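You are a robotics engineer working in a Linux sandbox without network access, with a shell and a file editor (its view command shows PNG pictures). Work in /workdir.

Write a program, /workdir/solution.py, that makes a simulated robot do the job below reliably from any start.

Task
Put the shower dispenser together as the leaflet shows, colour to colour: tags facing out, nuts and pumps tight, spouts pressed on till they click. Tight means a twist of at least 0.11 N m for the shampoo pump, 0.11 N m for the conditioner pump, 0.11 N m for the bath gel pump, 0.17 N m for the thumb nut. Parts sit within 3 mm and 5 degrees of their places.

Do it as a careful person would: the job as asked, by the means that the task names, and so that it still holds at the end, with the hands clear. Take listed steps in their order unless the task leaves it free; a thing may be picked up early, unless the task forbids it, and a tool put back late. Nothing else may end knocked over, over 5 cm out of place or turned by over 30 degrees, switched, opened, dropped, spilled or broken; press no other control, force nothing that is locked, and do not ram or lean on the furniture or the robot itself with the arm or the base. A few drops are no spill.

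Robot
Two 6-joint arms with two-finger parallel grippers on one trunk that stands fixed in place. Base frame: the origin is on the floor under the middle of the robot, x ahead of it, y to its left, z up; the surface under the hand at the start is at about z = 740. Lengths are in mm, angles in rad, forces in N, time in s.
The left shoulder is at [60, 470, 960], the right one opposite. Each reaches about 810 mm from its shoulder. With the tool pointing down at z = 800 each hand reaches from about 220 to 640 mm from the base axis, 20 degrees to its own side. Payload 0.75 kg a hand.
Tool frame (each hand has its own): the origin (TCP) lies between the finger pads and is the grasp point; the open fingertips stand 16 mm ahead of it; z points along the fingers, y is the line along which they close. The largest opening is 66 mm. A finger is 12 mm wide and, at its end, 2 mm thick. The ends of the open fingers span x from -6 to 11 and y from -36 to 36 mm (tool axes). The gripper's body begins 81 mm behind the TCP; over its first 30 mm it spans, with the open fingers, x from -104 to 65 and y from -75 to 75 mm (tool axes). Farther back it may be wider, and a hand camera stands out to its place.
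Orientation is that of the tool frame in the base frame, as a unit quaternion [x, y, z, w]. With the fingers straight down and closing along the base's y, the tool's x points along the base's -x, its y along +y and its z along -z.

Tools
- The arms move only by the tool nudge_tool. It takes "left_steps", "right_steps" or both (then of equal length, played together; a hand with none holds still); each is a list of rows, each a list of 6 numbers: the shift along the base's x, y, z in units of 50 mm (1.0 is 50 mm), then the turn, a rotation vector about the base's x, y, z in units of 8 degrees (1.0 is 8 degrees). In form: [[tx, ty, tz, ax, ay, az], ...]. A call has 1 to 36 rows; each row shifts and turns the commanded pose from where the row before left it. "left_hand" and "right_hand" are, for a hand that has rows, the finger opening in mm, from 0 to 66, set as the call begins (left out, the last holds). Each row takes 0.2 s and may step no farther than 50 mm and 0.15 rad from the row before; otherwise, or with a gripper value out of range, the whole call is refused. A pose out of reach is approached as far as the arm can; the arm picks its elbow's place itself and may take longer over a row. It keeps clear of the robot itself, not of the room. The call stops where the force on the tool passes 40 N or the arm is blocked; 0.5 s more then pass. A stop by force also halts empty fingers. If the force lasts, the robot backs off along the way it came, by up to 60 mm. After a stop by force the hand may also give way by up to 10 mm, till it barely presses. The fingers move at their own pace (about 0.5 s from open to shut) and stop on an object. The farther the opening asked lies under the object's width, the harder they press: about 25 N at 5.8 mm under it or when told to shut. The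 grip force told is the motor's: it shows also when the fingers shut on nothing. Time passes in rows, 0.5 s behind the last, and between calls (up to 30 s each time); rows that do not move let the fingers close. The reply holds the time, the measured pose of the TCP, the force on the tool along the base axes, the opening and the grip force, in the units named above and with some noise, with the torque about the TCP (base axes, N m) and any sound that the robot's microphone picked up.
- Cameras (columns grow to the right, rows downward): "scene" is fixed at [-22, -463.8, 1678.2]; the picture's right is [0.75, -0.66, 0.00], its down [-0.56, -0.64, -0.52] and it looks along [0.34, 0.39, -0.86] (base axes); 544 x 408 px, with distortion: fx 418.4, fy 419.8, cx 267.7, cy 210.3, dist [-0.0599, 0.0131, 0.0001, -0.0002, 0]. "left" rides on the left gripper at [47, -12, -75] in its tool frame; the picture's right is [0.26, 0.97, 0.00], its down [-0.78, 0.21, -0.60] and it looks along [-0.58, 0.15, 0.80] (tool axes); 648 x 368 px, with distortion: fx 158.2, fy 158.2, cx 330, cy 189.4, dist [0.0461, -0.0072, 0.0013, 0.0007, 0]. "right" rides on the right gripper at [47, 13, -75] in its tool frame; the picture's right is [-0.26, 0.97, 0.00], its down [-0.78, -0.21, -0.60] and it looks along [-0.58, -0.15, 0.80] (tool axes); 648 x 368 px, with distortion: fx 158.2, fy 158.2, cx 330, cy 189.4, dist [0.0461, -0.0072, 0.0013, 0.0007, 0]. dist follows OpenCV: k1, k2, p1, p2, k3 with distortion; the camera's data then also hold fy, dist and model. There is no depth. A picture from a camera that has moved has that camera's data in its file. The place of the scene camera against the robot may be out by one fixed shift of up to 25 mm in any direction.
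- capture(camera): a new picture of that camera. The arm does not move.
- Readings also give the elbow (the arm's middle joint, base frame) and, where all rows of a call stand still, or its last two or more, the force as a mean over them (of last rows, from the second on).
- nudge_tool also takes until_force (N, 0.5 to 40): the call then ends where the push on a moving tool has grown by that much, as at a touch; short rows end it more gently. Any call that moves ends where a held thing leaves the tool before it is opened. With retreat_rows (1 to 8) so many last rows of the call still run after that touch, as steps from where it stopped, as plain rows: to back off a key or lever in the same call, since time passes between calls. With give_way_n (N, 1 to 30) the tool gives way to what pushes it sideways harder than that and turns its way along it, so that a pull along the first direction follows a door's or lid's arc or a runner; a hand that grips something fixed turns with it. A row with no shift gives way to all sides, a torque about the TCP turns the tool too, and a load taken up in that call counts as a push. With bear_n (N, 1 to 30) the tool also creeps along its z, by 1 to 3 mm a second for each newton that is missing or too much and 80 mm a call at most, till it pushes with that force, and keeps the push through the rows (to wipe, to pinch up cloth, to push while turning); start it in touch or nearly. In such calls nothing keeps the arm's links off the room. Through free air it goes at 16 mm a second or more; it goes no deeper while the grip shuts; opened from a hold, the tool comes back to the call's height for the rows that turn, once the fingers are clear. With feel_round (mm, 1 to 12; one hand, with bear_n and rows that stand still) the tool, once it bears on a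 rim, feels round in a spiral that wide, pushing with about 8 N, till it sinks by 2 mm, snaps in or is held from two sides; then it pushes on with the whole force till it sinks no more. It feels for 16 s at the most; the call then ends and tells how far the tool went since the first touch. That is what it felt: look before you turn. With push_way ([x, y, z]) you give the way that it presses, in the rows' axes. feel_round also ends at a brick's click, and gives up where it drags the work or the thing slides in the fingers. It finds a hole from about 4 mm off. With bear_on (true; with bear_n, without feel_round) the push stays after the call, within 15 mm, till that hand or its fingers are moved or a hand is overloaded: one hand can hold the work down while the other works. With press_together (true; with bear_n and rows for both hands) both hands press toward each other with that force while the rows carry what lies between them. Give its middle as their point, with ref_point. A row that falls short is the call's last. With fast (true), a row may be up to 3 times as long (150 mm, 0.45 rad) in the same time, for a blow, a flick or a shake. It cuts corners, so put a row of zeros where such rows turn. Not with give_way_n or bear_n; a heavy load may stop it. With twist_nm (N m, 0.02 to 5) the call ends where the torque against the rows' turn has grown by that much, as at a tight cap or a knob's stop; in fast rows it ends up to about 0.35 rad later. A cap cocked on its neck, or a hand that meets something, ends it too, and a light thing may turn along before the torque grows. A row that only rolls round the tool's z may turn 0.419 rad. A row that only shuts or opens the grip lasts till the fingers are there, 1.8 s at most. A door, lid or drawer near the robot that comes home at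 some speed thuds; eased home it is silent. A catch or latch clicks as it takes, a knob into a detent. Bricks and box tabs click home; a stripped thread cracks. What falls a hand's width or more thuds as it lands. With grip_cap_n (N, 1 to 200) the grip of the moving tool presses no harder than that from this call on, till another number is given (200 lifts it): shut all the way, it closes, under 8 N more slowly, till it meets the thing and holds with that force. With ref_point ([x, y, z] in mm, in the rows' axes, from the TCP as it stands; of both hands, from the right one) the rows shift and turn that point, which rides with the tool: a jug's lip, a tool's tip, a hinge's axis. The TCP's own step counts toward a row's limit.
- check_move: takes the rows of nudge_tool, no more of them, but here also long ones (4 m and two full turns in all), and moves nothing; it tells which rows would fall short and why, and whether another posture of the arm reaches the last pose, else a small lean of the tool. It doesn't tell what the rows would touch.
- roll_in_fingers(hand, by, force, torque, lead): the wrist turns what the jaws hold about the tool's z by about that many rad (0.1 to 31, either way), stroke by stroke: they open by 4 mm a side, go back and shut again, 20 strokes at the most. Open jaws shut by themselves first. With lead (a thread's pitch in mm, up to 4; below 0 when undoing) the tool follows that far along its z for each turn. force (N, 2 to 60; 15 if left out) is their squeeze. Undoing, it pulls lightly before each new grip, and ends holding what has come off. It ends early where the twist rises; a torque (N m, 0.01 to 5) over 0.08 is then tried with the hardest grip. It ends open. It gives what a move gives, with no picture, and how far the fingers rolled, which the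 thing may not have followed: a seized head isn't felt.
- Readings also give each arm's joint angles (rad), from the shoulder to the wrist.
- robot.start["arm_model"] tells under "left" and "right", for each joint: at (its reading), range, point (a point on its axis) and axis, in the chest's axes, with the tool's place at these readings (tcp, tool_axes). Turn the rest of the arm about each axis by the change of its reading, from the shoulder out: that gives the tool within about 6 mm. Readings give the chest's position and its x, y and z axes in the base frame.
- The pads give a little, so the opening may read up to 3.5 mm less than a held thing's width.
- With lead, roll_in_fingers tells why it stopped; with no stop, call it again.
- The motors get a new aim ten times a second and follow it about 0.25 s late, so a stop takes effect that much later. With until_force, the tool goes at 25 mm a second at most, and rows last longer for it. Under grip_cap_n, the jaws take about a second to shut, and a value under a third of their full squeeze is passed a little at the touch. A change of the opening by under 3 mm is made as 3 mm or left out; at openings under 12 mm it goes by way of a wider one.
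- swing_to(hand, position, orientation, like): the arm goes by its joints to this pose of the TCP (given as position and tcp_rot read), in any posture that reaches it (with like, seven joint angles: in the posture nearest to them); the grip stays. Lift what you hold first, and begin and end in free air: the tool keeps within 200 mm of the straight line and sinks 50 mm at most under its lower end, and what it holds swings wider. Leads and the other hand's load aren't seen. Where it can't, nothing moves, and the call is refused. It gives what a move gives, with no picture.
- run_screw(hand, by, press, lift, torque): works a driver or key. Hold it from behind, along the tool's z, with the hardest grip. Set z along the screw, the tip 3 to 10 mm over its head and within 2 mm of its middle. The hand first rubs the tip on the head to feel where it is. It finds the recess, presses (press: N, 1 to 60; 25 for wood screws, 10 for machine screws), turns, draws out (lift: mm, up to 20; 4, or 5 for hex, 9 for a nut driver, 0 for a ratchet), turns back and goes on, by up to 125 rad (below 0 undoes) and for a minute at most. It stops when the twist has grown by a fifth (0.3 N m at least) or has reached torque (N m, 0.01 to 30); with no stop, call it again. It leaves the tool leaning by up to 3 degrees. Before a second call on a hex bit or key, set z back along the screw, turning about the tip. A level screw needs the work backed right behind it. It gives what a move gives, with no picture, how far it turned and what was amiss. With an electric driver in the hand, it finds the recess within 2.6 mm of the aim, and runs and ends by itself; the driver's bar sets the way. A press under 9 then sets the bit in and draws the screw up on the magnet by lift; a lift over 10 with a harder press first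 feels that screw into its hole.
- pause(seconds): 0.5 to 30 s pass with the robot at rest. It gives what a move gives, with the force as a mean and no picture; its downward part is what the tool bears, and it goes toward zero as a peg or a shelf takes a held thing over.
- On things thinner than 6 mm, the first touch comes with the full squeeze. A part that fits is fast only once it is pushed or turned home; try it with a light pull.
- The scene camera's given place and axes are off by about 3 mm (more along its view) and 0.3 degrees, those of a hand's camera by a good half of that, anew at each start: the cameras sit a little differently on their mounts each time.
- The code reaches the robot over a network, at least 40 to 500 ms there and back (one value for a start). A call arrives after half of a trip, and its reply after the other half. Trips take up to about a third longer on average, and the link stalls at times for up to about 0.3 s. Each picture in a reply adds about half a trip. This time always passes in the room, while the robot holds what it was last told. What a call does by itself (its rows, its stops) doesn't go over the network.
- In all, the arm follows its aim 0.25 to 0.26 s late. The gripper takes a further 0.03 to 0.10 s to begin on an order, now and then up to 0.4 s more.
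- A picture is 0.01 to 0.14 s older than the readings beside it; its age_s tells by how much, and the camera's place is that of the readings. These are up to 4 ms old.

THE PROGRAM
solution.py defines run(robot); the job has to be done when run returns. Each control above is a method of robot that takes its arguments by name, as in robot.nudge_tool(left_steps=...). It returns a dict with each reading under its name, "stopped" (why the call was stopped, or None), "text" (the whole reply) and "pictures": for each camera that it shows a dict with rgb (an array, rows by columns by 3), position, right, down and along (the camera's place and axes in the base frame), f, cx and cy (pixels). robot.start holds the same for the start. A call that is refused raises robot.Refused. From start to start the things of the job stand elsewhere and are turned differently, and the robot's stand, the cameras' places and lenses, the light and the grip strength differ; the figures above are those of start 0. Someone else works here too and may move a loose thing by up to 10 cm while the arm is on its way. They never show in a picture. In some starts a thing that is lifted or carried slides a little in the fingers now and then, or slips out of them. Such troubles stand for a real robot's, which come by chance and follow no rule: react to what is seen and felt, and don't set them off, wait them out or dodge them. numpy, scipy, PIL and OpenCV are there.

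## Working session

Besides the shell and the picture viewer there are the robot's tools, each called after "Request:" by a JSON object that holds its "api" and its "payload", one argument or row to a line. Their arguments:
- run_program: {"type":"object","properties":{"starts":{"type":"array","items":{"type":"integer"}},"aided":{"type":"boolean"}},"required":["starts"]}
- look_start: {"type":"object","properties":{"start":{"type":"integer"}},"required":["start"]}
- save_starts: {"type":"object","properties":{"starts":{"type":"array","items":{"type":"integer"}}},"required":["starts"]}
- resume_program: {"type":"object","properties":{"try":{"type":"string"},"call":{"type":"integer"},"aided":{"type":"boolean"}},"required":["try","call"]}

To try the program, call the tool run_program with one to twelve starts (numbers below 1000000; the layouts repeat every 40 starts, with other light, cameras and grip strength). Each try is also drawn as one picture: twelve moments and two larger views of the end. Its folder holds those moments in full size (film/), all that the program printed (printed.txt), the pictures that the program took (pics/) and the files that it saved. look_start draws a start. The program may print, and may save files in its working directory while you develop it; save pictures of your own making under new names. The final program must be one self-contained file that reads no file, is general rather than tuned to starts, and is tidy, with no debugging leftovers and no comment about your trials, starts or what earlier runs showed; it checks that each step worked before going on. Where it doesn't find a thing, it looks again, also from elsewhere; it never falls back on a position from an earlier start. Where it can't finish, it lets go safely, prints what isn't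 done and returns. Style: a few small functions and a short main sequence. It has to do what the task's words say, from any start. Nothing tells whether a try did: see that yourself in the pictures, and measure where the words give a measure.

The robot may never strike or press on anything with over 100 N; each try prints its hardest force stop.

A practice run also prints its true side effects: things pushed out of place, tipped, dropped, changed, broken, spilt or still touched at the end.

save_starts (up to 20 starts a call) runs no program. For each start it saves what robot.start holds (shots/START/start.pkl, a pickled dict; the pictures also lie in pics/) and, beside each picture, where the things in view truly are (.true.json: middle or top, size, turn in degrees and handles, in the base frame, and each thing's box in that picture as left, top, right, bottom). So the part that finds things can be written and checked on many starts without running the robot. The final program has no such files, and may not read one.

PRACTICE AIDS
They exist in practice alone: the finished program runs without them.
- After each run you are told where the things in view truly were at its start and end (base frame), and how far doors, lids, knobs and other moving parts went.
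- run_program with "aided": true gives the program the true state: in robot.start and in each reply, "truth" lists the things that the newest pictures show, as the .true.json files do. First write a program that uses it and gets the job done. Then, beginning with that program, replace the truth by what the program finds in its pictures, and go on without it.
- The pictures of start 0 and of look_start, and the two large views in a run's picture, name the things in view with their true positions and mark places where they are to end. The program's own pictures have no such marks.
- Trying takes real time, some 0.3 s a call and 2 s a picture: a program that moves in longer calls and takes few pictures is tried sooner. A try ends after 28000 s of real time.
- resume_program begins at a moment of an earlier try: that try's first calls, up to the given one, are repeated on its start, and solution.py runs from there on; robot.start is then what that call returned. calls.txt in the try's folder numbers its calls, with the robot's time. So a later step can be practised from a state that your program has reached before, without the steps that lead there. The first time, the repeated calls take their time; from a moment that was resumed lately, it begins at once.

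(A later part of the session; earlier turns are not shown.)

```bash
cd /workdir; cat src/g_job.py
```

```text
from f_bench import *  # DEV
from notes import compare, checkpoint  # DEV

# ---------------------------------------------------------------- close looks


def around(pose, reach):
    x, y = pose[:2, 3]
    return x - reach, x + reach, y - reach, y + reach


def locate(bench, picture, thing):
    """Bring the pose of a loose thing up to date from a close picture; it becomes None if the thing is gone."""
    view, old = bench.view(picture, thing), thing.pose
    fits = [fit_on_table([view], thing, old, 5)]
    if fits[0].share < 0.75:
        found = Finder([picture], [inv(view[1])], around(old, 24)).scan(thing, shift(*-old[:2, 3], -TABLE) @ old, 3)
        fits += [fit_on_table([view], thing, pose, 5) for _, pose in found]
    fit = max(fits, key=Fit.worth)
    note('locate', thing.name, fit.share, fit.count, gap(old, fit.pose) / UNITS, compare(bench, thing, fit.pose))  # DEV
    thing.last_seen, thing.pose = old, thing.turned_like(fit.pose, old) if fit.share > 0.5 else None
    if thing.pose is None:
        find_things(bench, [picture], [thing], around(old, 130))


def search(bench, thing):
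    """Look for a thing round where it was last seen, then all over the table, then from lower down."""
    def look_round(spot, reach):
        arm = min(bench.arms, key=lambda arm: norm(spot[:3, 3] - SHOULDER[arm.side]))
        way, pictures = bearing(arm, spot[:, 3]), []
        for aside in (0, 0.8, -0.8):
            if thing.pose is None:
                eye = np.r_[spot[:2, 3], TABLE] + apply(turn(2, way + aside), (-60, 0, 175))
                pictures += look_from(bench, stances(arm, eye, way + aside))
                find_things(bench, pictures, [thing] * (len(pictures) > 1), around(spot, reach))
    if thing.last_seen is not None:
        look_round(thing.last_seen, 170)
    if thing.pose is None:
        take_stock(bench)
    for x, y in product((300, 550), (-400, -150, 150, 400)):
        look_round(on_table(x, y, 0), 170)
    if thing.pose is None:
        raise Trouble(f"the {thing.name} is not to be seen")


def read_tag(bench, tag):
    """Look at a tag's face, and flip its pose the way that the print, or the lack of it, tells."""
    def ink(pose, z):
        face = np.stack(np.meshgrid(np.arange(-14, 15), -2, np.arange(z - 8, z + 9), indexing="ij"), -1)[:, 0]
        light = np.log(sample(picture.rgb, picture.pixels(apply(pose, face))).sum(2) + 20.0).mean(0)
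        return max(min(light[k - 6:k].max(), light[k:k + 7].max()) - light[k] for k in range(6, 11))

    def match(pose):
        seen = inv(bench.calibration.camera(picture)) @ pose
        printed = ink(seen, 17.5) - 0.08
        note('ink', inv(seen)[1, 3], ink(seen, 17.5), ink(seen, 27), ink(seen, 7))  # DEV
        return (inv(seen)[1, 3] < 0) * printed * (1 + ink(seen, 27) - ink(seen, 7)) + 0.001 * pose[:3, 0] @ before[:3, 0]

    before = tag.pose if tag.last_seen is None else tag.last_seen
    for picture in look_at(bench, apply(tag.pose, tag.model.centre), tag.pose[:3, 1]):
        locate(bench, picture, tag)
        if tag.pose is not None:
            tag.pose = max((tag.pose @ flip for flip in tag.flips if (tag.pose @ flip)[2, 2] > -0.8), key=match)


def study_grip(bench, arm):
    """Measure how the held thing sits in the fingers; gives the picture."""
    picture, thing = arm.look(), arm.held
    view = [(picture, inv(bench.calibration.mount(arm)), None)]
    fit = Fit(view, thing.model, arm.in_hand, [1.2, 0.4, 1.0, 0.015, 0.03, 0.025], about=PADS)
    for swings, spread, gain in (([0], [3, 0.5, 3, 0.015, 0.03, 0.03], 0.05), ([0, 0.2, -0.2], [4, 0.6, 4, 0.04, 0.2, 0.06], 0.12)):
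        if fit.share < 0.75:
            guesses = [shift(*-slid * arm.tool()[2, :3]) @ PADS @ turn(1, swung) @ inv(PADS) @ arm.in_hand for slid, swung in product((0, 5), swings)]
            looser = max((Fit(view, thing.model, guess, spread, (10, 7, 4, 3, 2), PADS) for guess in guesses), key=Fit.worth)
            fit = looser if looser.worth() > fit.worth() + gain else fit
    note('in hand', thing.name, fit.share, fit.count, six_of(inv(PADS) @ fit.pose @ inv(arm.in_hand) @ PADS) / UNITS)  # DEV
    if fit.share > 0.45:
        arm.in_hand = thing.turned_like(fit.pose, arm.in_hand)
    picture.screens.append((thing.model, view[0][1] @ arm.in_hand))
    return picture


def check_seat(bench, arm, part):
    """Make sure by a picture that a part sits where it has been put."""
    def seated(picture):
        watch_holder(bench, picture)
        fit = Fit([bench.view(picture, part)], part.model, part.pose, [1.5, 1.5, 1, 0.02, 0.02, 0.04])
        miss = six_of(inv(part.pose) @ part.turned_like(fit.pose, part.pose))
        note('seat', part.name, fit.share, fit.count, miss / UNITS, compare(bench, part, part.pose))  # DEV
        return fit.share > 0.4 and norm(miss[:3]) < 4.5 and norm(miss[3:]) < 6 * DEG

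    if not seated(arm.look()):
        views = (picture for normal in part.pose.T[1:3, :3] for picture in look_at(bench, apply(part.pose, part.model.centre), normal))
        if not any(map(seated, views)):
            part.last_seen, part.pose, part.seat = part.pose, None, None
            raise Trouble(f"the {part.name} does not sit right")


# ---------------------------------------------------------------- handling


def above(hold):
    return hold.arm.joints(shift(*hold.way) @ hold.pose @ hold.grip)


def choose(bench, thing, plan):
    """The first of the ways to move a thing, as plan(room, holds) gives them, for which the arm finds its routes."""
    room = bench.room(thing)
    holds = [Hold(0, arm, inv(arm.in_hand), arm.opening + 1.5) for arm in bench.arms if arm.held is thing]
    for put in plan(room, holds or list(takes(room, all_holds(bench.arms, thing), thing, thing.pose))):
        arm, start = put.arm, put.arm.q if holds else above(put.then)
        if route(room, arm, start, above(put), put.width, thing, inv(put.grip)):
            if holds or route(bench.room(), arm, arm.q, start, min(66, put.width + WIDE)):
                note('chose', thing.name, arm.side, put.cost, put.width, put.pose[:3, 3], leaning(put.pose @ put.grip) / 1.2 / DEG)  # DEV
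                return put
    raise OutOfReach(f"no hand can move the {thing.name}")


def approach(bench, thing, plan):
    """Bring a hand over a thing till a close picture shows it there; gives how to take it and where to put it."""
    for _ in range(5):
        if thing.pose is None:
            search(bench, thing)
        if isinstance(thing, Tag):
            read_tag(bench, thing)
        if thing.pose is None:
            continue
        put = choose(bench, thing, plan)
        travel(bench, put.arm, above(put.then), min(66, put.width + WIDE))
        locate(bench, put.arm.look(), thing)
        for hold in takes(bench.room(thing), [put.then], thing, thing.pose) if thing.pose is not None else ():
            if norm(gap(hold.pose @ hold.grip, put.then.pose @ put.grip) * [1, 1, 1, 50, 50, 50]) < 12:
                return hold, put
    raise Trouble(f"the {thing.name} does not stay where it is seen")


def grasp(hold):
    arm, tool = hold.arm, hold.pose @ hold.grip
    arm.go(shift(*hold.way * 0.7) @ tool)
    arm.go(shift(*unit(hold.way) * 3) @ tool, 15)
    arm.settle(tool, 1.0)
    arm.jaws(0)
    note('grasp', hold.width, arm.opening, arm.grip, six_of(inv(tool) @ arm.tool()) / UNITS)  # DEV
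    if not max(0.8, hold.width - 4.5) < arm.opening < hold.width + 3:
        raise Trouble("the fingers did not shut as they should")


def pick_up(bench, thing, hold):
    arm = hold.arm
    grasp(hold)
    x, _, z = (inv(arm.tool()) @ hold.pose @ hold.grip)[:3, 3]
    arm.hold(thing, shift(x, 0, z) @ inv(hold.grip))
    thing.pose = None
    arm.go(shift(*hold.way) @ hold.pose @ hold.grip, 12)
    study_grip(bench, arm)


def height_over(arm, tool):
    return (arm.tool() @ PADS - tool @ PADS)[2, 3]


def pass_ledge(arm, tool, ledge):
    """Lower the held part past a ledge, feeling round for the opening if it catches; gives the aim that fits."""
    arm.go(shift(z=ledge + 5) @ tool, 15)
    arm.settle(shift(z=ledge + 4.5) @ tool, 0.7)
    low = shift(z=ledge - 3.5) @ tool
    arm.go(low, 3, 2)
    for radius in (1.5, 2.5, 3.5, 4.5, 6, None):
        note('ledge', ledge, radius, gap(tool, arm.tool()) / UNITS)  # DEV
        if height_over(arm, tool) < ledge - 2.8:
            return shift(*gap(tool, arm.tool())[:2] * (radius != 1.5)) @ tool
        if radius:
            arm.stir(low, radius, 2)
    raise Trouble(f"the {arm.held.name} does not go in")


def press_home(arm, tool):
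    for push in (12, 20, 28, 34):
        if "snap" not in arm.sounds:
            arm.follow(arm.path([tool] * 2), -push * UP)
            note('press', push, gap(tool, arm.tool()) / UNITS, arm.reply[arm.side + '_wrist_force'], arm.sounds)  # DEV
    if "snap" not in arm.sounds:
        raise Trouble(f"the {arm.held.name} does not click")


def release(arm):
    thing, rise = arm.held, way_up(arm.held, arm.tool() @ arm.in_hand, inv(arm.in_hand))
    thing.pose = arm.tool() @ arm.in_hand
    arm.hold(None)
    arm.jaws(min(66, arm.opening + 1.5 + NARROW))
    arm.go(shift(*rise) @ arm.tool(), 15)


def put_in(bench, arm, goal):
    """Put the held part on the holder and let go of it once it is down."""
    part, seat = arm.held, inv(bench.calibration.holder()) @ goal
    travel(bench, arm, arm.joints(shift(*way_up(part, goal, inv(arm.in_hand), part.ledges)) @ goal @ inv(arm.in_hand)))
    check_holder(bench, study_grip(bench, arm))
    note('hover', compare(bench, part, arm.tool() @ arm.in_hand))  # DEV
    tool, arm.sounds = bench.calibration.holder() @ seat @ inv(arm.in_hand), ""
    for ledge in part.ledges:
        tool = pass_ledge(arm, tool, ledge)
    arm.go(shift(z=-1.5) @ tool, 4, 2)
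    note('down', gap(tool, arm.tool()) / UNITS)  # DEV
    if height_over(arm, tool) > 3:
        arm.stir(shift(z=-1.5) @ tool, 2, 5)
    if isinstance(part, Spout):
        press_home(arm, tool)
    elif height_over(arm, tool) > 3.5:
        raise Trouble(f"the {part.name} does not go down")
    part.seat, part.turned = seat, 0.0
    release(arm)
    note('placed', compare(bench, part, bench.calibration.holder() @ seat))  # DEV


def put_down(bench, arm, spot):
    """Set the held thing down on the table."""
    tool = shift(z=-SET_DOWN) @ spot @ inv(arm.in_hand)
    travel(bench, arm, arm.joints(shift(*way_up(arm.held, spot, inv(arm.in_hand))) @ tool))
    arm.go(shift(z=7) @ tool, 15)
    arm.go(shift(z=-2) @ tool, 3, 2)
    note('set down', gap(tool, arm.tool()) / UNITS)  # DEV
    release(arm)


def stroke(arm, axis, grip, first, last, part, slowly):
    """Grip a part anew and turn it, fast while it is far from the thread's end; tells whether the twist stopped it."""
    arm.swing(axis, grip, arm.angle_round(axis, grip, first, last), first, 0.4)
    arm.settle(axis @ turn(2, first) @ grip, 1.8)
    arm.jaws(0)
    if abs(arm.opening + 1 - part.hold[1]) > 3.5:
        raise Trouble(f"the {part.name} is not between the fingers")
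    span, step = (0.9, 0.04) if slowly else (first - last, 0.4) if part.turned + first - last < part.whole_turn() - 1.2 else (5, 0.14)
    try:
        arm.swing(shift(z=-1.5) @ axis, grip, first, max(last, first - span), step, twist_nm=part.twists[slowly])
    except Stopped:
        if "torque" not in arm.reply["stopped"]:
            raise
    turned, tight = first - arm.angle_round(axis, grip, first, last), bool(arm.reply["stopped"])
    note('stroke', turned, tight, arm.opening, gap(axis @ turn(2, first - turned) @ grip, arm.tool())[:5] / UNITS[:5], arm.reply[arm.side + '_moment'], arm.sounds)  # DEV
    part.turned += max(turned, 0.1)
    arm.jaws(part.hold[1] + NARROW)
    return tight


def screw_tight(bench, part):
    """Run a part down its thread till the twist grows, then tighten it slowly."""
    worth, *choice = best_stroke(bench.room(part), bench.arms, part, bench.calibration.holder() @ part.place)
    if not worth:
        raise OutOfReach(f"no hand can turn the {part.name}")
    arm, grip, first, last = choice
    note('screw', arm.side, leaning(grip) / 1.2 / DEG, first - last)  # DEV
    travel(bench, arm, arm.joints(shift(z=40) @ bench.calibration.holder() @ part.place @ turn(2, first) @ grip), part.hold[1] + NARROW)
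    check_holder(bench, arm.look())
    axis, stops = bench.calibration.holder() @ part.place, 0
    arm.go(axis @ turn(2, first) @ grip, 12)
    while stops < 2 or stops < 5 and part.turned < part.whole_turn() - 2:
        stops = stops + 1 if stroke(arm, axis, grip, first, last, part, stops > 0) else 0
        if part.turned > 1.3 * part.whole_turn() + 8:
            raise Trouble(f"the {part.name} does not get tight")
    note('screwed', part.turned / 2 / np.pi, compare(bench, part, bench.calibration.holder() @ part.place))  # DEV
    part.seat = part.place
    arm.go(shift(z=45) @ arm.tool(), 15)


def bring(bench, part):
    """Take a part to its place on the holder, if need be by way of the table."""
    def goal():
        return bench.calibration.holder() @ part.place @ shift(z=part.thread)

    def plan(room, holds):
        return transfers(room, bench.arms, holds, part, goal())

    for _ in range(4):
        if any(arm.held is part for arm in bench.arms):
            put = choose(bench, part, plan)
        else:
            hold, put = approach(bench, part, plan)
            pick_up(bench, part, hold)
        if norm(gap(put.pose, goal())[:3]) < 1:
            put_in(bench, put.arm, put.pose)
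            return put.arm
        put_down(bench, put.arm, put.pose)
    raise Trouble(f"the {part.name} cannot be brought to its place")


def back_off(bench):
    """After a trouble: note what has left the fingers, and take the working hand up."""
    for arm in bench.arms:
        if not arm.parked:
            if arm.held is not None and ("left the tool" in str(arm.reply["stopped"]) or arm.opening < max(0.8, arm.held_width - 8)):
                arm.held.last_seen = arm.tool() @ arm.in_hand
                arm.hold(None)
            if arm.held is None:
                arm.jaws(min(66, arm.opening + NARROW))
            for _, stops in islice(ways_out(arm, arm.q), 1, 2):
                arm.follow(arm.sweep(*stops[:2], 10))


def install(bench, part):
    for attempts_left in range(3, -1, -1):
        try:
            arm = bring(bench, part) if part.seat is None else None
            if part.thread:
                screw_tight(bench, part)
            elif not isinstance(part, Spout):
                check_seat(bench, arm, part)
            part.done = True
            return
        except Trouble as trouble:
            note('TROUBLE', trouble)  # DEV
            back_off(bench)
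            if not attempts_left:
                raise
            if isinstance(trouble, Moved):
                find_holder_again(bench)


def next_part(bench, step):
    """Of a step's parts that are left, one that lies free and belongs farthest from the hand on its side."""
    def urgency(part):
        if part.pose is None:
            return 0
        covered = bench.room(part).distance(load_points(part, shift(z=12) @ part.pose)).min() == 0
        shoulder = SHOULDER["left" if part.pose[1, 3] > 0 else "right"]
        return norm((bench.holder.pose @ part.place)[:3, 3] - shoulder) - 200 * covered
    return max((part for part in step if not part.done), key=urgency, default=None)


def assemble(bench):
    for step in bench.steps:
        while part := next_part(bench, step):
            checkpoint(bench, part)  # DEV
            install(bench, part)


def run(robot):
    bench = Bench(robot)
    try:
        get_bearings(bench)
        assemble(bench)
    except Trouble as trouble:
        print(f"Stopped: {trouble}. Not done:", ", ".join(part.name for step in bench.steps for part in step if not part.done))
    for arm in bench.arms:
        park(bench, arm)
```

```bash
cd /workdir; cat src/notes.py src/exp.py src/tr.py src/sm.py src/show.py src/replay.py src/hook1.py src/ed.py src/build.py; cat src/t_plan.py src/tp.sh
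```

```text
import numpy as np,time
np.set_printoptions(precision=2,suppress=True,linewidth=200)
STATE=dict(f=None,t=0,n=0,pic=-1)
def note(*a):
    s=' '.join(f'{x:.2f}' if isinstance(x,(float,np.floating)) else str(x) for x in a)
    if STATE['f']: print(f"[{STATE['n']} t{STATE['t']:.0f} p{STATE['pic']}]",s,file=STATE['f'],flush=True)
    else: print(s)
import pickle
class Logged:
    """wraps the robot; every call and its reply go to log.pkl"""
    def __init__(s,robot):
        s._r=robot;s.start=robot.start;s.Refused=robot.Refused;s.f=open('log.pkl','wb');STATE['f']=open('notes.txt','w');s.truth={}
        s._keep('start',{},robot.start)
    def _keep(s,name,kw,r):
        import cv2
        STATE['t']=r.get('time',STATE['t'])
        if name=='capture': STATE['pic']+=1
        out={k:v for k,v in r.items() if k not in('pictures','arm_model')}
        if name=='capture': out['pictures']={c:{**p,'rgb':cv2.imencode('.png',p['rgb'],[cv2.IMWRITE_PNG_COMPRESSION,1])[1]} for c,p in r['pictures'].items()}
        pickle.dump(dict(name=name,kw=kw,r=out,n=STATE['n'],extra=STATE.pop('extra',None)),s.f);s.f.flush()
        s.last=r
    def __getattr__(s,name):
        def call(**kw):
            r=getattr(s._r,name)(**kw);STATE['n']+=1;s._keep(name,kw,r);return r
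        return call
def load(run,start=None):
    import glob,cv2
    f=open(glob.glob(f'/workdir/runs/{int(run):03d}_start{"*" if start is None else start}/log.pkl')[0],'rb');L=[]
    try:
        while 1: L.append(pickle.load(f))
    except Exception: pass
    return L
def pics(L):
    out=[];r=None
    for l in L:
        if 'time' in l['r'] and 'left_position' in l['r']: r=l['r']
        if l['name']=='capture': c=l['kw']['camera'];out.append(dict(cam=c,raw=l['r']['pictures'][c],r=r,truth=l['r'].get('truth'),n=l['n'],extra=l['extra']))
    return out
def pic(s):
    import cv2
    return {**s['raw'],'rgb':cv2.imdecode(s['raw']['rgb'],1)}
OFF={'holder':(0,0,69),'refill':(0,0,69),'tag':(0,0,17),'plate':(0,0,3),'nut':(0,0,6),'pump':(0,0,-37),'spout':(0,-13,10)}
def compare(bench,thing,pose):
    """truth minus estimate, in the holder's frame"""
    from a_kin import apply,on_table,inv,DEG,yaw_of
    T=bench.robot.last.get('truth');T=T['things'] if isinstance(T,dict) else (T or [])
    for t in T:
        if t['name']=='dispenser holder': STATE['H']=on_table(*t['centre'][:2],t['yaw']*DEG)
    c=[t for t in T if t['name']==thing.name]
    if not c or 'H' not in STATE: return ''
    L=inv(bench.calibration.holder())@pose;e=apply(L,OFF[thing.name.split()[-1]]);t=min(c,key=lambda t:np.linalg.norm(apply(inv(STATE['H']),t['centre'])-e))
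    return f"TRUE {(apply(inv(STATE['H']),t['centre'])-e).round(1)} yaw {(t['yaw']-(yaw_of(STATE['H'])+yaw_of(L))/DEG+180)%360-180:.0f} tilt {t['tilt']}"
def checkpoint(bench,part):
    r=bench.robot;bench.robot=None
    for a in bench.arms: a.robot=None
    pickle.dump((bench,STATE.get('H')),open(f"ck_{STATE['n']}.pkl",'wb'));bench.robot=r
    for a in bench.arms: a.robot=r
    note('=====',part.name,'real',round(time.time()-T0))
T0=time.time()
def where(robot,name):
    from a_kin import apply,inv
    T=robot.last.get('truth');T=T['things'] if isinstance(T,dict) else (T or [])
    return ' '.join(f"<{apply(inv(STATE['H']),t['centre']).round()} t{t['tilt']}>" for t in T if t['name']==name)
import g_job,pickle,os,notes,json
from g_job import *
def run(robot):
    cfg=json.load(open('/workdir/src/cfg.json'))
    if cfg.get('hook'): __import__(cfg['hook'])
    if robot.start['time']>1:
        bench,H=pickle.load(open(cfg['ck'],'rb'));bench.robot=robot;notes.STATE['n']=int(cfg['ck'].split('_')[-1][:-4])
        if H is not None: notes.STATE['H']=H
        for a in bench.arms: a.robot=robot
        try: g_job.assemble(bench)
        except Trouble as t: note('END',t)
        for a in bench.arms: park(bench,a)
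    else: g_job.run(robot)
# tr.py RUN START a b [name]: notes between calls a and b, with the part's true offset from its place
from sm import *
run,s,a,b=map(int,sys.argv[1:5]);L=notes.load(run,s);N=open(f'/workdir/runs/{run:03d}_start{s}/notes.txt').read().split('\n');name=None;H=None;last=None;HH={}
o=int(N[0][1:].split()[0]) if 'real' in N[0] else 0
for k,l in enumerate(L):
    for t in tl(l['r'].get('truth')):
        if t['name']=='dispenser holder': H=on_table(*t['centre'][:2],t['yaw']*DEG)
    HH[k+o]=H
for l in N:
    if not l.startswith('['): continue
    n=int(l[1:].split()[0])
    if '=====' in l: name=l.split('===== ')[1].split(' real')[0]
    if a<=n<=b and not re.search(r'\] (ink|learn|settle|STOPPED)' if '-a' not in sys.argv else 'xxx',l):
        nm=sys.argv[5] if len(sys.argv)>5 and sys.argv[5]!='-a' else name;x=''
        c=[t for t in tl(L[n-o]['r'].get('truth')) if t['name']==nm]
        if c and HH[n] is not None:
            k=nm.split()[-1];p=nm[:-len(k)-1];t=max(c,key=lambda t:t['centre'][2]);e=apply(inv(HH[n]),t['centre']);e-=(BAY[COL[p]] if p in COL else 0 if p=='lock' else np.sign(e[0])*POST,*PL[k])
            x=f"<{e[0]:.0f} {e[1]:.0f} {e[2]:.0f} y{(t['yaw']-yaw_of(HH[n])/DEG+180)%360-180:.0f} t{t['tilt']}>"
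        l=re.sub(r'(\d\.\d)\d(?=[\d\s.e+-]*\])',r'\1',l);print(re.sub(r'\[ ','[',re.sub(r' +',' ',re.sub(r' t\d+ ',' ',l)))[:150],x if x!=last else '');last=x
# sm.py RUN [-v]: one line a start, and its troubles
from data import *
import glob,re,os
PL={'tag':(CLIP,25),'refill':(ROW,77),'plate':(ROW,124.3),'nut':(ROW,133.2),'pump':(ROW,95),'spout':(ROW-13,168)}
def final(L):
    T={};N=[]
    for l in L:
        ts=tl(l['r'].get('truth'))
        for t in ts:
            if t['name']=='dispenser holder': H=on_table(*t['centre'][:2],t['yaw']*DEG);T.setdefault('H0',H);T['H']=H
        for t in ts:
            if 'H' in T and t['name'].split()[-1] in PL:
                c=apply(inv(T['H']),t['centre']);k=t['name']
                if k=='thumb nut':
                    if c[2]<100: continue
                    k=('L' if c[0]<0 else 'R')+' nut'
                T[k]=(c,(t['yaw']-yaw_of(T['H'])/DEG+180)%360-180,t['tilt'])
    out=[]
    for k in [f'{p} {n}' for n in('tag','refill','pump','spout') for p in COL]+['lock plate','L nut','R nut']:
        n=k.split()[-1];p=k[:-len(n)-1];x=BAY[COL[p]] if p in COL else {'lock':0,'L':-POST,'R':POST}[p]
        if k not in T: out.append(f'{p[0]}{n}?');continue
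        c,y,t=T[k];d=c-(x,*PL[n]);m={'refill':90,'plate':180,'nut':1e-3,'pump':1e-3}.get(n,360);y=(y+m/2)%m-m/2
        if norm(d)>25: out.append(f'{p[0]}{n}!')
        elif norm(d)>2.6 or abs(y)>2.5 or t>2.5: out.append(f'{p[0]}{n}({d[0]:.0f},{d[1]:.0f},{d[2]:.0f};{y:.0f},{t})')
    if 'H' in T:
        g=gap(T['H0'],T['H'])/UNITS
        if norm(g)>4: out.append(f'H({g[0]:.0f},{g[1]:.0f};{g[5]:.0f})')
    return out
if __name__=='__main__':
  for d in sorted(glob.glob(f'/workdir/runs/{int(sys.argv[1]):03d}_start*'),key=lambda d:int(d.split('start')[-1])):
    s=int(d.split('start')[-1]);N=open(d+'/notes.txt').read().split('\n');L=notes.load(sys.argv[1],s);t=max(l['r'].get('time',0) for l in L)
    f=final(L);bad=sum(x[-1] in'!?' for x in f)
    print(f'#{s}/{s%40} t{t:.0f} n{len(L)} stirs',sum('ledge' in l and ' 1.50 [' not in l for l in N),*([f'{bad} missing'] if bad>3 else []),*[x for x in f if bad<=3 or x[-1] not in '!?'])
    part=''
    for k,l in enumerate(N):
        if '=====' in l: part=l.split('===== ')[1].split(' real')[0]
        if 'TROUBLE' in l or 'END' in l or 'Error' in l: print('    ',part+':',re.sub(r'the (left|right) arm was stopped: stopped|; the commanded.*|TROUBLE ','',l)[:130],*(x.strip()[:90] for x in N[k-3:k] if 'Error' in l and 'File' in x))
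    p=open(d+'/printed.txt').read().strip() if os.path.exists(d+'/printed.txt') else ''
    if p: print('     >>',p[:90])
import sys; sys.path.insert(0,'/workdir/dev')
from c_vision import *
from mont import mont
import notes
def draw(p,items,scale=2,gamma=.7,rgb=None):
    im=cv2.resize((255*((p.rgb if rgb is None else rgb)[...,::-1]/255)**gamma).astype(np.uint8),None,fx=scale,fy=scale,interpolation=cv2.INTER_CUBIC)
    for it in items:
        model,M=it[:2];col=it[2] if len(it)>2 else (0,0,255)
        _,uv,_,_=visible_outline(p,model,M,it[3] if len(it)>3 else None)
        for u,v in (uv+.5)*scale: im[int(v),int(u)]=col
    return im
if __name__=='__main__':
    # show.py RUN[_START] cols scale ids
    a=sys.argv;rs=a[1].split('_');P=notes.pics(notes.load(*rs));ids=[int(i) for i in a[4:]]
    mont([(255*(notes.pic(P[i])['rgb'][...,::-1]/255)**.8).astype(np.uint8) for i in ids],int(a[2]),'/workdir/view/a.png',float(a[3]),True,[str(i) for i in ids])
# replay.py RUN START...: runs the program against the logged replies and keeps the inputs of the close looks
import sys,pickle,json,glob,notes,g_job,f_bench,cv2
from g_job import *
class Fake:
    Refused=RuntimeError
    def __init__(s,L,start): s.L=L;s.k=0;s.start=start;s.last=L[0]['r'];s.pic=-1
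    def __getattr__(s,name):
        def call(**kw):
            s.k+=1;l=s.L[s.k];assert l['name']==name,(s.k,name);r=dict(l['r']);s.last=r
            if name=='capture': s.pic+=1;r['pictures']={c:{**p,'rgb':cv2.imdecode(p['rgb'],1)} for c,p in r['pictures'].items()}
            return r
        return call
g_job.checkpoint=lambda *a:None
sg=g_job.study_grip
def study_grip(bench,arm):
    prior=arm.in_hand;p=sg(bench,arm)
    OUT.append(dict(pic=bench.robot.pic,name=arm.held.name,prior=prior,post=arm.in_hand,mount=bench.calibration.mount(arm),opening=arm.opening,tool=arm.tool(),holder=bench.calibration.holder(),H=notes.STATE.get('H')));return p
g_job.study_grip=study_grip
run=int(sys.argv[1])
for s in sys.argv[2:]:
    L=notes.load(run,s);d=f'/workdir/runs/{run:03d}_start{s}';st=dict(L[0]['r']);OUT=[];notes.STATE['f']=open('/tmp/rp'+s,'w')
    st['pictures']={c:{**json.load(open(f'{d}/pics/000_{c}.json')),'rgb':cv2.imread(f'{d}/pics/000_{c}.png')} for c in('left','right')}
    try: g_job.run(Fake(L,st))
    except Exception as e: print(s,'ended',repr(e))
    with open(d+'/grips.pkl','wb') as f:
        for o in OUT: pickle.dump(o,f)
    print(s,len(OUT))
import g_job,notes
from g_job import *
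old=g_job.pass_ledge
def pass_ledge(arm,tool0,ledge):
    if ledge>50: return old(arm,tool0,ledge)
    def rep(*a): note(*a,gap(tool0,arm.tool())[:3],notes.where(arm.robot,arm.held.name))
    J=jacobian(arm.side,arm.q)[:3];note('C',(J/STIFFNESS@J.T).ravel())
    def start(dx,dy):
        tool=shift(dx,dy,0)@tool0
        arm.go(shift(z=ledge + 7) @ tool, 15)
        arm.settle(shift(z=ledge + 6.5) @ tool, 0.7);rep('start',dx,dy)
        return tool
    tool=start(1,0)
    low=shift(z=ledge-0.5)@tool
    arm.go(low,3,push=2);rep('touch')
    for r,d,N in ((3.5,.35,2),):
        for a in np.arange(9)*np.pi/4:
            p=[arm.joints(shift(r*np.cos(b),r*np.sin(b))@low) for b in (a-.4,a)]
            arm.heading=np.sign(p[1]-p[0]);F=np.array([-d*np.sin(a),d*np.cos(a),-N])
            arm.send([arm.aim_for(p[1])+F@jacobian(arm.side,p[1])[:3]/STIFFNESS]);rep(r,d,N,np.array([r*np.cos(a),r*np.sin(a)]))
    for dx,dy in ((0,0),(-2,3),(-2,-3),(-6,0)):
        tool=start(dx,dy)
        arm.go(shift(z=ledge-3)@tool,3,push=0);rep('touch')
        r=arm.robot.nudge_tool(**{arm.side+'_steps':[[0]*6]*2},bear_n=6,feel_round=6,push_way=[0,0,-1]);arm.take(r);rep('felt',r['text'].split('\n')[-2:],r['stopped'])
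        arm.start_anew()
    raise SystemError
g_job.pass_ledge=pass_ledge
def sub(f,a,b):
    s=open(f).read();assert a in s,(f,a);open(f,'w').write(s.replace(a,b))
def between(f,a,b,new):
    s=open(f).read();i=s.index(a);j=s.index(b,i+1) if b else len(s);open(f,'w').write(s[:i]+new+s[j:])
import re,sys,glob
out=[]
for f in sorted(glob.glob('/workdir/src/[a-h]_*.py')):
    out+= [l for l in open(f).read().split('\n') if not l.rstrip().endswith('# DEV')]+['']
s='\n'.join(out)
s=re.sub(r'\n{4,}','\n\n\n',s).rstrip()+'\n'
open(sys.argv[1] if len(sys.argv)>1 else '/workdir/src/final.py','w').write(s)
compile(s,'x','exec');print(len(s.split('\n')),'lines')
from data import *
import survey,time,os
NAME={v:k for k,v in COL.items()}
class PA(Arm):
    def __init__(s,side,cal): s.side=side;s.calibration=cal;s.q=home(s)
def parts():
    def three(K,y,z): return [K(NAME[c]+' '+K.__name__.lower(),shift(x,y,z),c) for c,x in BAY.items()]
    return [three(Tag,CLIP,8),three(Refill,ROW,8),[Plate('lock plate',shift(0,ROW,121.5))],[Nut('thumb nut',shift(x,ROW,127.5)) for x in(-POST,POST)],three(Pump,ROW,132),three(Spout,ROW,158)]
def layout(s):
    T=survey.things(s);steps=parts();P=sum(steps,[]);H=Holder('dispenser holder');th=[H,*P,PlateRest('rest'),TagStand('tag stand'),PumpStand('pump stand'),Leaflet('leaflet'),Roll('roll')]
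    f=f'/workdir/view/found_{s}.pkl';F=pickle.load(open(f,'rb')) if os.path.exists(f) else []
    for t in th:
        c=[x for x in T if x['name']==t.name];g=[x for x in F if x[0]==t.name and x[1] is not None]
        if g and (isinstance(t,(Pump,Fixture)) or not c): t.pose=g[0][1]
        elif c:
            t.pose=true_pose(c[0]);T.remove(c[0])
            if isinstance(t,Pump): t.pose=shift(*c[0]['centre'])@turn(2,(c[0]['yaw']-90)*DEG)@turn(1,c[0]['tilt']*DEG)@shift(z=37)
    th[-5].pose=P[6].pose@shift(z=-12)
    return H,steps,th
def RM(th,but=None): return Room({t:t.pose for t in th if t.pose is not None and t is not but})
if __name__=='__main__':
  notes.STATE['f']=open('/tmp/tp_notes'+sys.argv[1],'w')
  for s in map(int,sys.argv[1:]):
    H,steps,th=layout(s);cal=Calibration();arms=[PA(x,cal) for x in SHOULDER];out=[];t0=time.time();H0=H.pose;note('start',s)
    for k in range(3):
        b=best_pull(arms,steps,{t:t.pose for t in th if t.pose is not None},H)
        if b is None: break
        H.pose=b[1];g=gap(H0,H.pose)/UNITS;out.append(f'PULL({g[0]:.0f},{g[1]:.0f},{g[5]:.0f})')
    t1=time.time()
    for step in steps:
        side=SHOULDER['left' if isinstance(step[0],(Tag,Refill,Plate)) else 'right']
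        for p in sorted(step,key=lambda p:-norm((H.pose@p.place)[:3,3]-side)):
            G=H.pose@p.place@shift(z=p.thread);o=type(p).__name__[:2]
            for k in range(3):
                if p.pose is None: o+='?';break
                room=RM(th,p);tk=list(takes(room,all_holds(arms,p),p,p.pose));m=None
                for c in transfers(room,arms,tk,p,G):
                    a=c.arm;q1=a.joints(shift(*c.then.way)@c.then.pose@c.grip);direct=norm((c.pose-G)[:3,3])<1;q2=a.joints(shift(*c.way)@c.pose@c.grip)
                    if not route(RM(th),a,a.q,q1,min(66,c.width+WIDE)): o+='a'
                    elif not route(room,a,q1,q2,c.width,p,inv(c.grip)): o+='b'
                    else: m=c;break
                if m is None:
                    o+=f'!FAIL({p.name[:4]} {p.pose[0,3]:.0f},{p.pose[1,3]:.0f} takes {len(tk)} free {len(list(takes(RM([t for t in th if t.place is None]),all_holds(arms,p),p,p.pose)))} puts {len(list(islice(puts(room,all_holds(arms,p),p,G,p.ledges),3)))})';break
                o+=f"{a.side[0].upper()}{m.cost:.0f}";[setattr(x,'q',home(x)) for x in arms];a.q=q2;p.pose=m.pose
                if direct: break
                p.pose=shift(z=-SET_DOWN)@min((m.pose@x for x in p.alike),key=lambda x:x[2,0].round(3));o+='>'
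            p.pose=H.pose@p.place
            if p.thread:
                b=best_stroke(RM(th,p),arms,p,p.pose);o+=f'[{180-tilt_of(b[2])/DEG:.0f}:{b[3]-b[4]:.1f}]'.replace('[0:5.5]','') if b[0] else '[FAIL]'
            out+=[o]*(len(o)>4)
    print(s,*out,round(t1-t0),round(time.time()-t1),flush=True)
export OMP_NUM_THREADS=1 OPENBLAS_NUM_THREADS=1
timeout 570 python3 t_plan.py $(seq 0 2 39) > /tmp/p0 2>&1 & timeout 570 python3 t_plan.py $(seq 1 2 39) > /tmp/p1 2>&1; wait; cat /tmp/p0 /tmp/p1 | sort -n > /tmp/p
python3 - <<'F'
import re
for l in open('/tmp/p'):
    f=re.findall(r'\S*FAIL(?:\(.*?\)|\])',l)
    if f or not l[0].isdigit(): print(l.split()[0],*f) if f else print(l.rstrip())
F
```

```bash
cd /workdir/src; export OMP_NUM_THREADS=1 OPENBLAS_NUM_THREADS=1; python3 sm.py 36; python3 tr.py 36 84 40 200 | head -70
```

```text
#40/0 t1246 n674 stirs 13
     conditioner refill: [145 t224 p44]  in row 6 (left hand): the held thing left the tool
     shampoo pump: [439 t792 p75] the fingers did not shut as they should
     shampoo pump: [447 t814 p76] the fingers did not shut as they should
     conditioner pump: [555 t1048 p88] the conditioner pump does not go down
     conditioner pump: [556 t1050 p88] no hand can move the conditioner pump
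#42/2 t1157 n562 stirs 20 4 missing stag(-4,5,2;-26,56) H(6,-21;-4)
     shampoo tag: [110 t205 p38] the shampoo tag does not go down
     shampoo tag: [117 t218 p39] the shampoo tag does not go down
     shampoo tag: [126 t233 p40] the shampoo tag does not go down
     lock plate: [233 t426 p59] the lock plate does not go down
     thumb nut: [310 t593 p65] the thumb nut is not between the fingers
     thumb nut: [314 t598 p66] the holder is not where it was
     conditioner pump: [475 t973 p79] the conditioner pump does not go in
     conditioner pump: [476 t975 p79] no hand can move the conditioner pump
     bath gel pump: [540 t1108 p84] the bath gel pump does not go in
     bath gel pump: [541 t1110 p84] no hand can move the bath gel pump
     bath gel pump: [558 t1146 p85] the bath gel pump does not go in
     bath gel pump: [559 t1148 p85] no hand can move the bath gel pump
     >> Stopped: no hand can move the bath gel pump. Not done: bath gel pump, shampoo spout, condi
#46/6 t300 n195 stirs 5 12 missing
     bath gel refill: [157 t238 p45] the bath gel refill does not go down
     bath gel refill: [167 t252 p46] the bath gel refill does not go down
     bath gel refill: [178 t267 p47] the bath gel refill does not go down
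     bath gel refill: [192 t293 p48] the bath gel refill does not go in
     >> Stopped: the bath gel refill does not go in. Not done: shampoo refill, conditioner refill,
#48/8 t662 n387 stirs 13 6 missing
     shampoo pump: [365 t617 p66] the shampoo pump does not go in
     shampoo pump: [366 t619 p66] no hand can move the shampoo pump
     shampoo pump: [383 t651 p67] the shampoo pump does not go in
     shampoo pump: [384 t653 p67] no hand can move the shampoo pump
     >> Stopped: no hand can move the shampoo pump. Not done: shampoo pump, conditioner pump, bath
#84/4 t362 n178 stirs 1 14 missing
     conditioner tag: [102 t197 p36] the conditioner tag does not sit right
     conditioner tag: [134 t267 p51] the conditioner tag does not stay where it is seen
     conditioner tag: [166 t336 p66] the conditioner tag does not stay where it is seen
     conditioner tag: [174 t353 p69] no hand can move the conditioner tag
     >> Stopped: no hand can move the conditioner tag. Not done: shampoo tag, conditioner tag, sha
#90/10 t788 n456 stirs 35 6 missing H(-12,3;0)
     conditioner tag: [100 t161 p33] the conditioner tag does not go down
     conditioner tag: [114 t185 p34] the conditioner tag does not go down
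     conditioner tag: [125 t199 p35] the conditioner tag does not go down
     thumb nut: [272 t428 p61] the thumb nut does not go in
     thumb nut: [290 t465 p63] the holder is not where it was
     conditioner pump: [404 t702 p71] the fingers did not shut as they should
     conditioner pump: [433 t750 p74] the conditioner pump does not go in
     conditioner pump: [434 t752 p74] no hand can move the conditioner pump
     conditioner pump: [454 t786 p75] the conditioner pump does not go in
     >> Stopped: the conditioner pump does not go in. Not done: shampoo pump, conditioner pump, ba
[53 p24] found leaflet [0.6 0.8] [706.0 73.8 740.0 -0.4 0.3 -88.5] 
[53 p24] found roll [0.3 0.9] [829.0 -460.6 739.4 -0.2 0.0 9.5] 
[53 p24] found lock plate [0.4 0.9] [327.6 402.7 753.5 -0.0 -0.0 90.1] 
[53 p24] found tag stand [0.4 0.9] [438.7 419.1 741.1 0.0 0.0 75.5] 
[53 p24] found shampoo refill [0.6 0.8] [623.9 316.7 739.7 -0.1 -0.2 71.5] 
[53 p24] found conditioner refill [0.7 0.8] [316.6 86.8 740.3 0.4 -0.0 16.7] 
[53 p24] found bath gel refill [0.5 0.8] [530.9 469.1 739.2 -0.0 0.0 0.4] 
[53 p24] found shampoo pump [0.4 0.8] [603.0 94.5 757.7 103.5 26.8 -116.7] 
[53 p24] found conditioner pump [0.3 0.7] [559.4 11.9 756.1 -57.6 64.5 68.5 ] 
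[53 p24] found bath gel pump [0.4 0.8] [315.0 -225.0 758.7 -126.0 9.2 119.4] 
[53 p24] found shampoo spout [0.6 0.9 ] [427.8 -364.0 741.6 -0.1 0.1 -120.1 ] 
[53 p24] found conditioner spout [0.8 0.7] [333.1 -347.2 741.3 -0.0 -0.0 136.2] 
[53 p24] found shampoo tag [0.2 0.9] [458.2 494.9 746.8 0.2 -0.0 74.7] 
[53 p24] found conditioner tag [0.6 0.9] [419.2 343.9 746.4 0.0 0.2 -104.7] 
[53 p24] found bath gel tag [0.3 0.7] [438.9 419.7 746.1 0.1 -0.0 -107. ] 
[53 p24] found thumb nut [0.2 0.9] [435.6 -137.9 741.0 -0.0 0.0 14.3] 
[53 p24] found thumb nut [0.4 0.7] [352.9 -93.8 740.8 -0.0 -0.0 0. ] 
[53 p24] found pump stand [0.4 0.5] [540.6 -198.4 740.2 -0.1 0.1 89.8] 
[53 p24] found bath gel spout [0.6 0.5] [399.9 -240.5 740.8 -0.0 -0.0 23.5] 
[53 p24] ===== bath gel tag real 84 <-406 46 -3 y-13 t0>
[55 p25] locate bath gel tag 1.00 59 [2.0 -0.0 -0.2 -0.1 0.1 3.0] TRUE [-0.5 -1.6 -1. ] yaw -0 tilt 0 
[55 p25] chose bath gel tag left 1.58 5 [386.1 15.1 748. ] 0.00 
[57 p26] locate bath gel tag 0.68 39 [-0.7 0.0 -0.0 1.3 -0.4 -179.9] TRUE [-0.5 -0.7 -1. ] yaw 180 tilt 0 
[61 p26] grasp 5 3.40 33.30 [0.1 0.2 -0.0 -0.0 -0.0 0.0] <-406 47 -3 y-13 t1>
[63 p27] in hand bath gel tag 0.82 64 [-0.1 0.0 -0.1 -0.0 0.0 0.2 ] <-407 45 39 y-13 t1>
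[65 p28] in hand bath gel tag 0.92 73 [-0.1 0.0 -0.1 0.0 0.2 -0.4] <-0 1 46 y0 t0>
[65 p28] hover TRUE [-0.1 -0.2 -0.6] yaw -0 tilt 0 
[71 p28] ledge 14.00 1.50 [-0.6 1.0 14.4 0.2 0.1 -0.1] <-2 -1 14 y-1 t0>
[72 p28] ledge 14.00 2.50 [0.0 -0.4 10.3 -0.1 0.1 -0.0] <-1 -0 10 y0 t0>
[73 p28] down [0.0 0.1 0.5 -0.0 -0.1 -0.0] <-0 -0 0 y0 t1>
[75 p28] placed TRUE [-0.2 -0.4 0. ] yaw 0 tilt 0 <-0 -0 0 y0 t0>
[76 p29] seat bath gel tag 0.63 51 [0.2 1.5 0. 1.5 0.1 -2.1] TRUE [-0.2 -0.4 0. ] yaw 0 tilt 0 
[76 p29] ===== conditioner tag real 113 <-256 27 -3 y-13 t0>
[78 p30] locate conditioner tag 1.00 64 [1.4 0.6 -0.6 -0.3 0.0 0.6] TRUE [-0.6 -0.4 -0.7] yaw -0 tilt 0 
[78 p30] chose conditioner tag left 2.87 50 [388.0 90.2 748. ] 16.00 
[80 p31] locate conditioner tag 0.76 41 [-0.5 -0.2 -0.1 -0.0 -0.0 0.1] TRUE [-0.9 0.2 -0.6] yaw -0 tilt 0 
[84 p31] grasp 50 48.90 33.10 [0.4 -0.9 -0.9 0.0 0.2 0.1] <-256 26 -3 y-13 t0>
[86 p32] in hand conditioner tag 0.96 81 [-1.5 0.0 2.1 0. -11.3 -0.1] <-257 27 39 y-13 t0>
[88 p33] in hand conditioner tag 0.79 77 [-2.7 0.0 4.4 -0.0 -0.7 0.2] <-0 -1 46 y0 t11>
[88 p33] hover TRUE [0.1 -3.9 8.7] yaw 0 tilt 11 
[94 p33] ledge 14.00 1.50 [-0.9 0.7 9.1 0.3 0.4 -0.1] <-1 -4 17 y0 t12>
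[95 p33] down [-2.8 0.6 -3.3 0.4 0.6 -0.2] <-1 -7 5 y0 t13>
[97 p33] placed TRUE [-2.7 -26.8 -23. ] yaw 0 tilt 90 <-3 -27 -23 y0 t90>
[98 p34] seat conditioner tag 0.00 0 [0. -0. 0. 0. 0. -0.] TRUE [-2.7 -26.8 -23. ] yaw 0 tilt 90 
[100 p35] seat conditioner tag 0.00 0 [0. 0. 0. 0. 0. 0.] TRUE [-2.7 -26.8 -23. ] yaw 0 tilt 90 
[102 p36] seat conditioner tag 0.00 0 [0. 0. 0. 0. 0. -0.] TRUE [-2.7 -26.8 -23. ] yaw 0 tilt 90 
[102 p36] TROUBLE the conditioner tag does not sit right 
[108 p38] found conditioner tag [0.8 0.9] [344.8 93. 741.6 -69. 69.9 -69.4] 
[110 p39] locate conditioner tag 0.38 31 [2.3 0.6 0.4 -0.2 -0.1 -0.6 ] TRUE [0.6 -2.2 -0.1] yaw -0 tilt 90 
[114 p41] found conditioner tag [0.5 0.9] [379.3 93.3 742.0 -68.8 -69.9 69.9] 
[116 p42] locate conditioner tag 0.43 38 [0.5 0.9 0.2 -0.0 -0.6 2.3 ] TRUE [0.5 -0.9 -0.1] yaw 176 tilt 90 
[120 p44] found conditioner tag [0.5 0.8] [346.0 92. 741.9 -70.3 67.4 -67.5] 
[122 p45] locate conditioner tag 0.40 29 [0.3 0.5 -0.0 -0.0 -0.2 -0.1] TRUE [0.5 -1.4 -0.1] yaw -3 tilt 90 
[126 p47] found conditioner tag [0.6 0.8] [379.6 92.8 742.0 -69.1 -69.5 69.5] 
[128 p48] locate conditioner tag 0.36 31 [1.0 0.9 0.2 0.0 -0.3 1.0] TRUE [0.6 -1.7 -0.2] yaw 177 tilt 90 
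[132 p50] found conditioner tag [0.5 0.9] [345.7 91.9 741.9 -70.2 67.7 -67.7] 
[134 p51] locate conditioner tag 0.38 31 [1.7 1.5 0.1 0.1 -0.3 -1.4] TRUE [0.9 -2.5 -0.2] yaw -2 tilt 90 
[134 p51] TROUBLE the conditioner tag does not stay where it is seen 
[140 p53] found conditioner tag [0.5 0.8] [379.6 93.1 742.0 -68.5 -70.4 70.4] 
[142 p54] locate conditioner tag 0.28 23 [0.4 -0.0 0.2 0.0 -0.2 -1.4] TRUE [0.3 -1.2 -0.2] yaw 179 tilt 90 
[146 p56] found conditioner tag [0.5 0.8] [346.3 91.7 741.9 -70.8 66.7 -66.7] 
[148 p57] locate conditioner tag 0.36 27 [0.0 1.2 -0.0 0. -0.2 -1.6 ] TRUE [0.8 -1.4 0. ] yaw -3 tilt 90 
[152 p59] found conditioner tag [0.5 0.8] [346.4 91.8 741.9 -70.1 67.7 -67.8] 
[154 p60] locate conditioner tag 0.40 20 [12.3 -23.8 0.0 -0.1 -0.1 88.8] TRUE [-7.8 3.3 -0. ] yaw -92 tilt 90 
[158 p62] found conditioner tag [0.5 0.8] [379.7 92.8 742.0 -68.8 -69.9 69.9] 
[160 p63] locate conditioner tag 0.38 33 [0.7 1.2 0.3 0.0 -0.4 1.2] TRUE [0.7 -1.5 -0.2] yaw 177 tilt 90 
[164 p65] found conditioner tag [0.6 0.9] [378.3 92.4 741.9 -69.5 -68.7 68.6] 
[166 p66] locate conditioner tag 0.39 37 [2.1 1.1 0.3 0.0 -0.4 2.2] TRUE [0.4 -1.5 -0.2] yaw 177 tilt 90 
[166 p66] TROUBLE the conditioner tag does not stay where it is seen 
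[172 p68] found conditioner tag [0.5 0.9] [345.5 91.9 741.9 -70.1 67.8 -67.9] 
```

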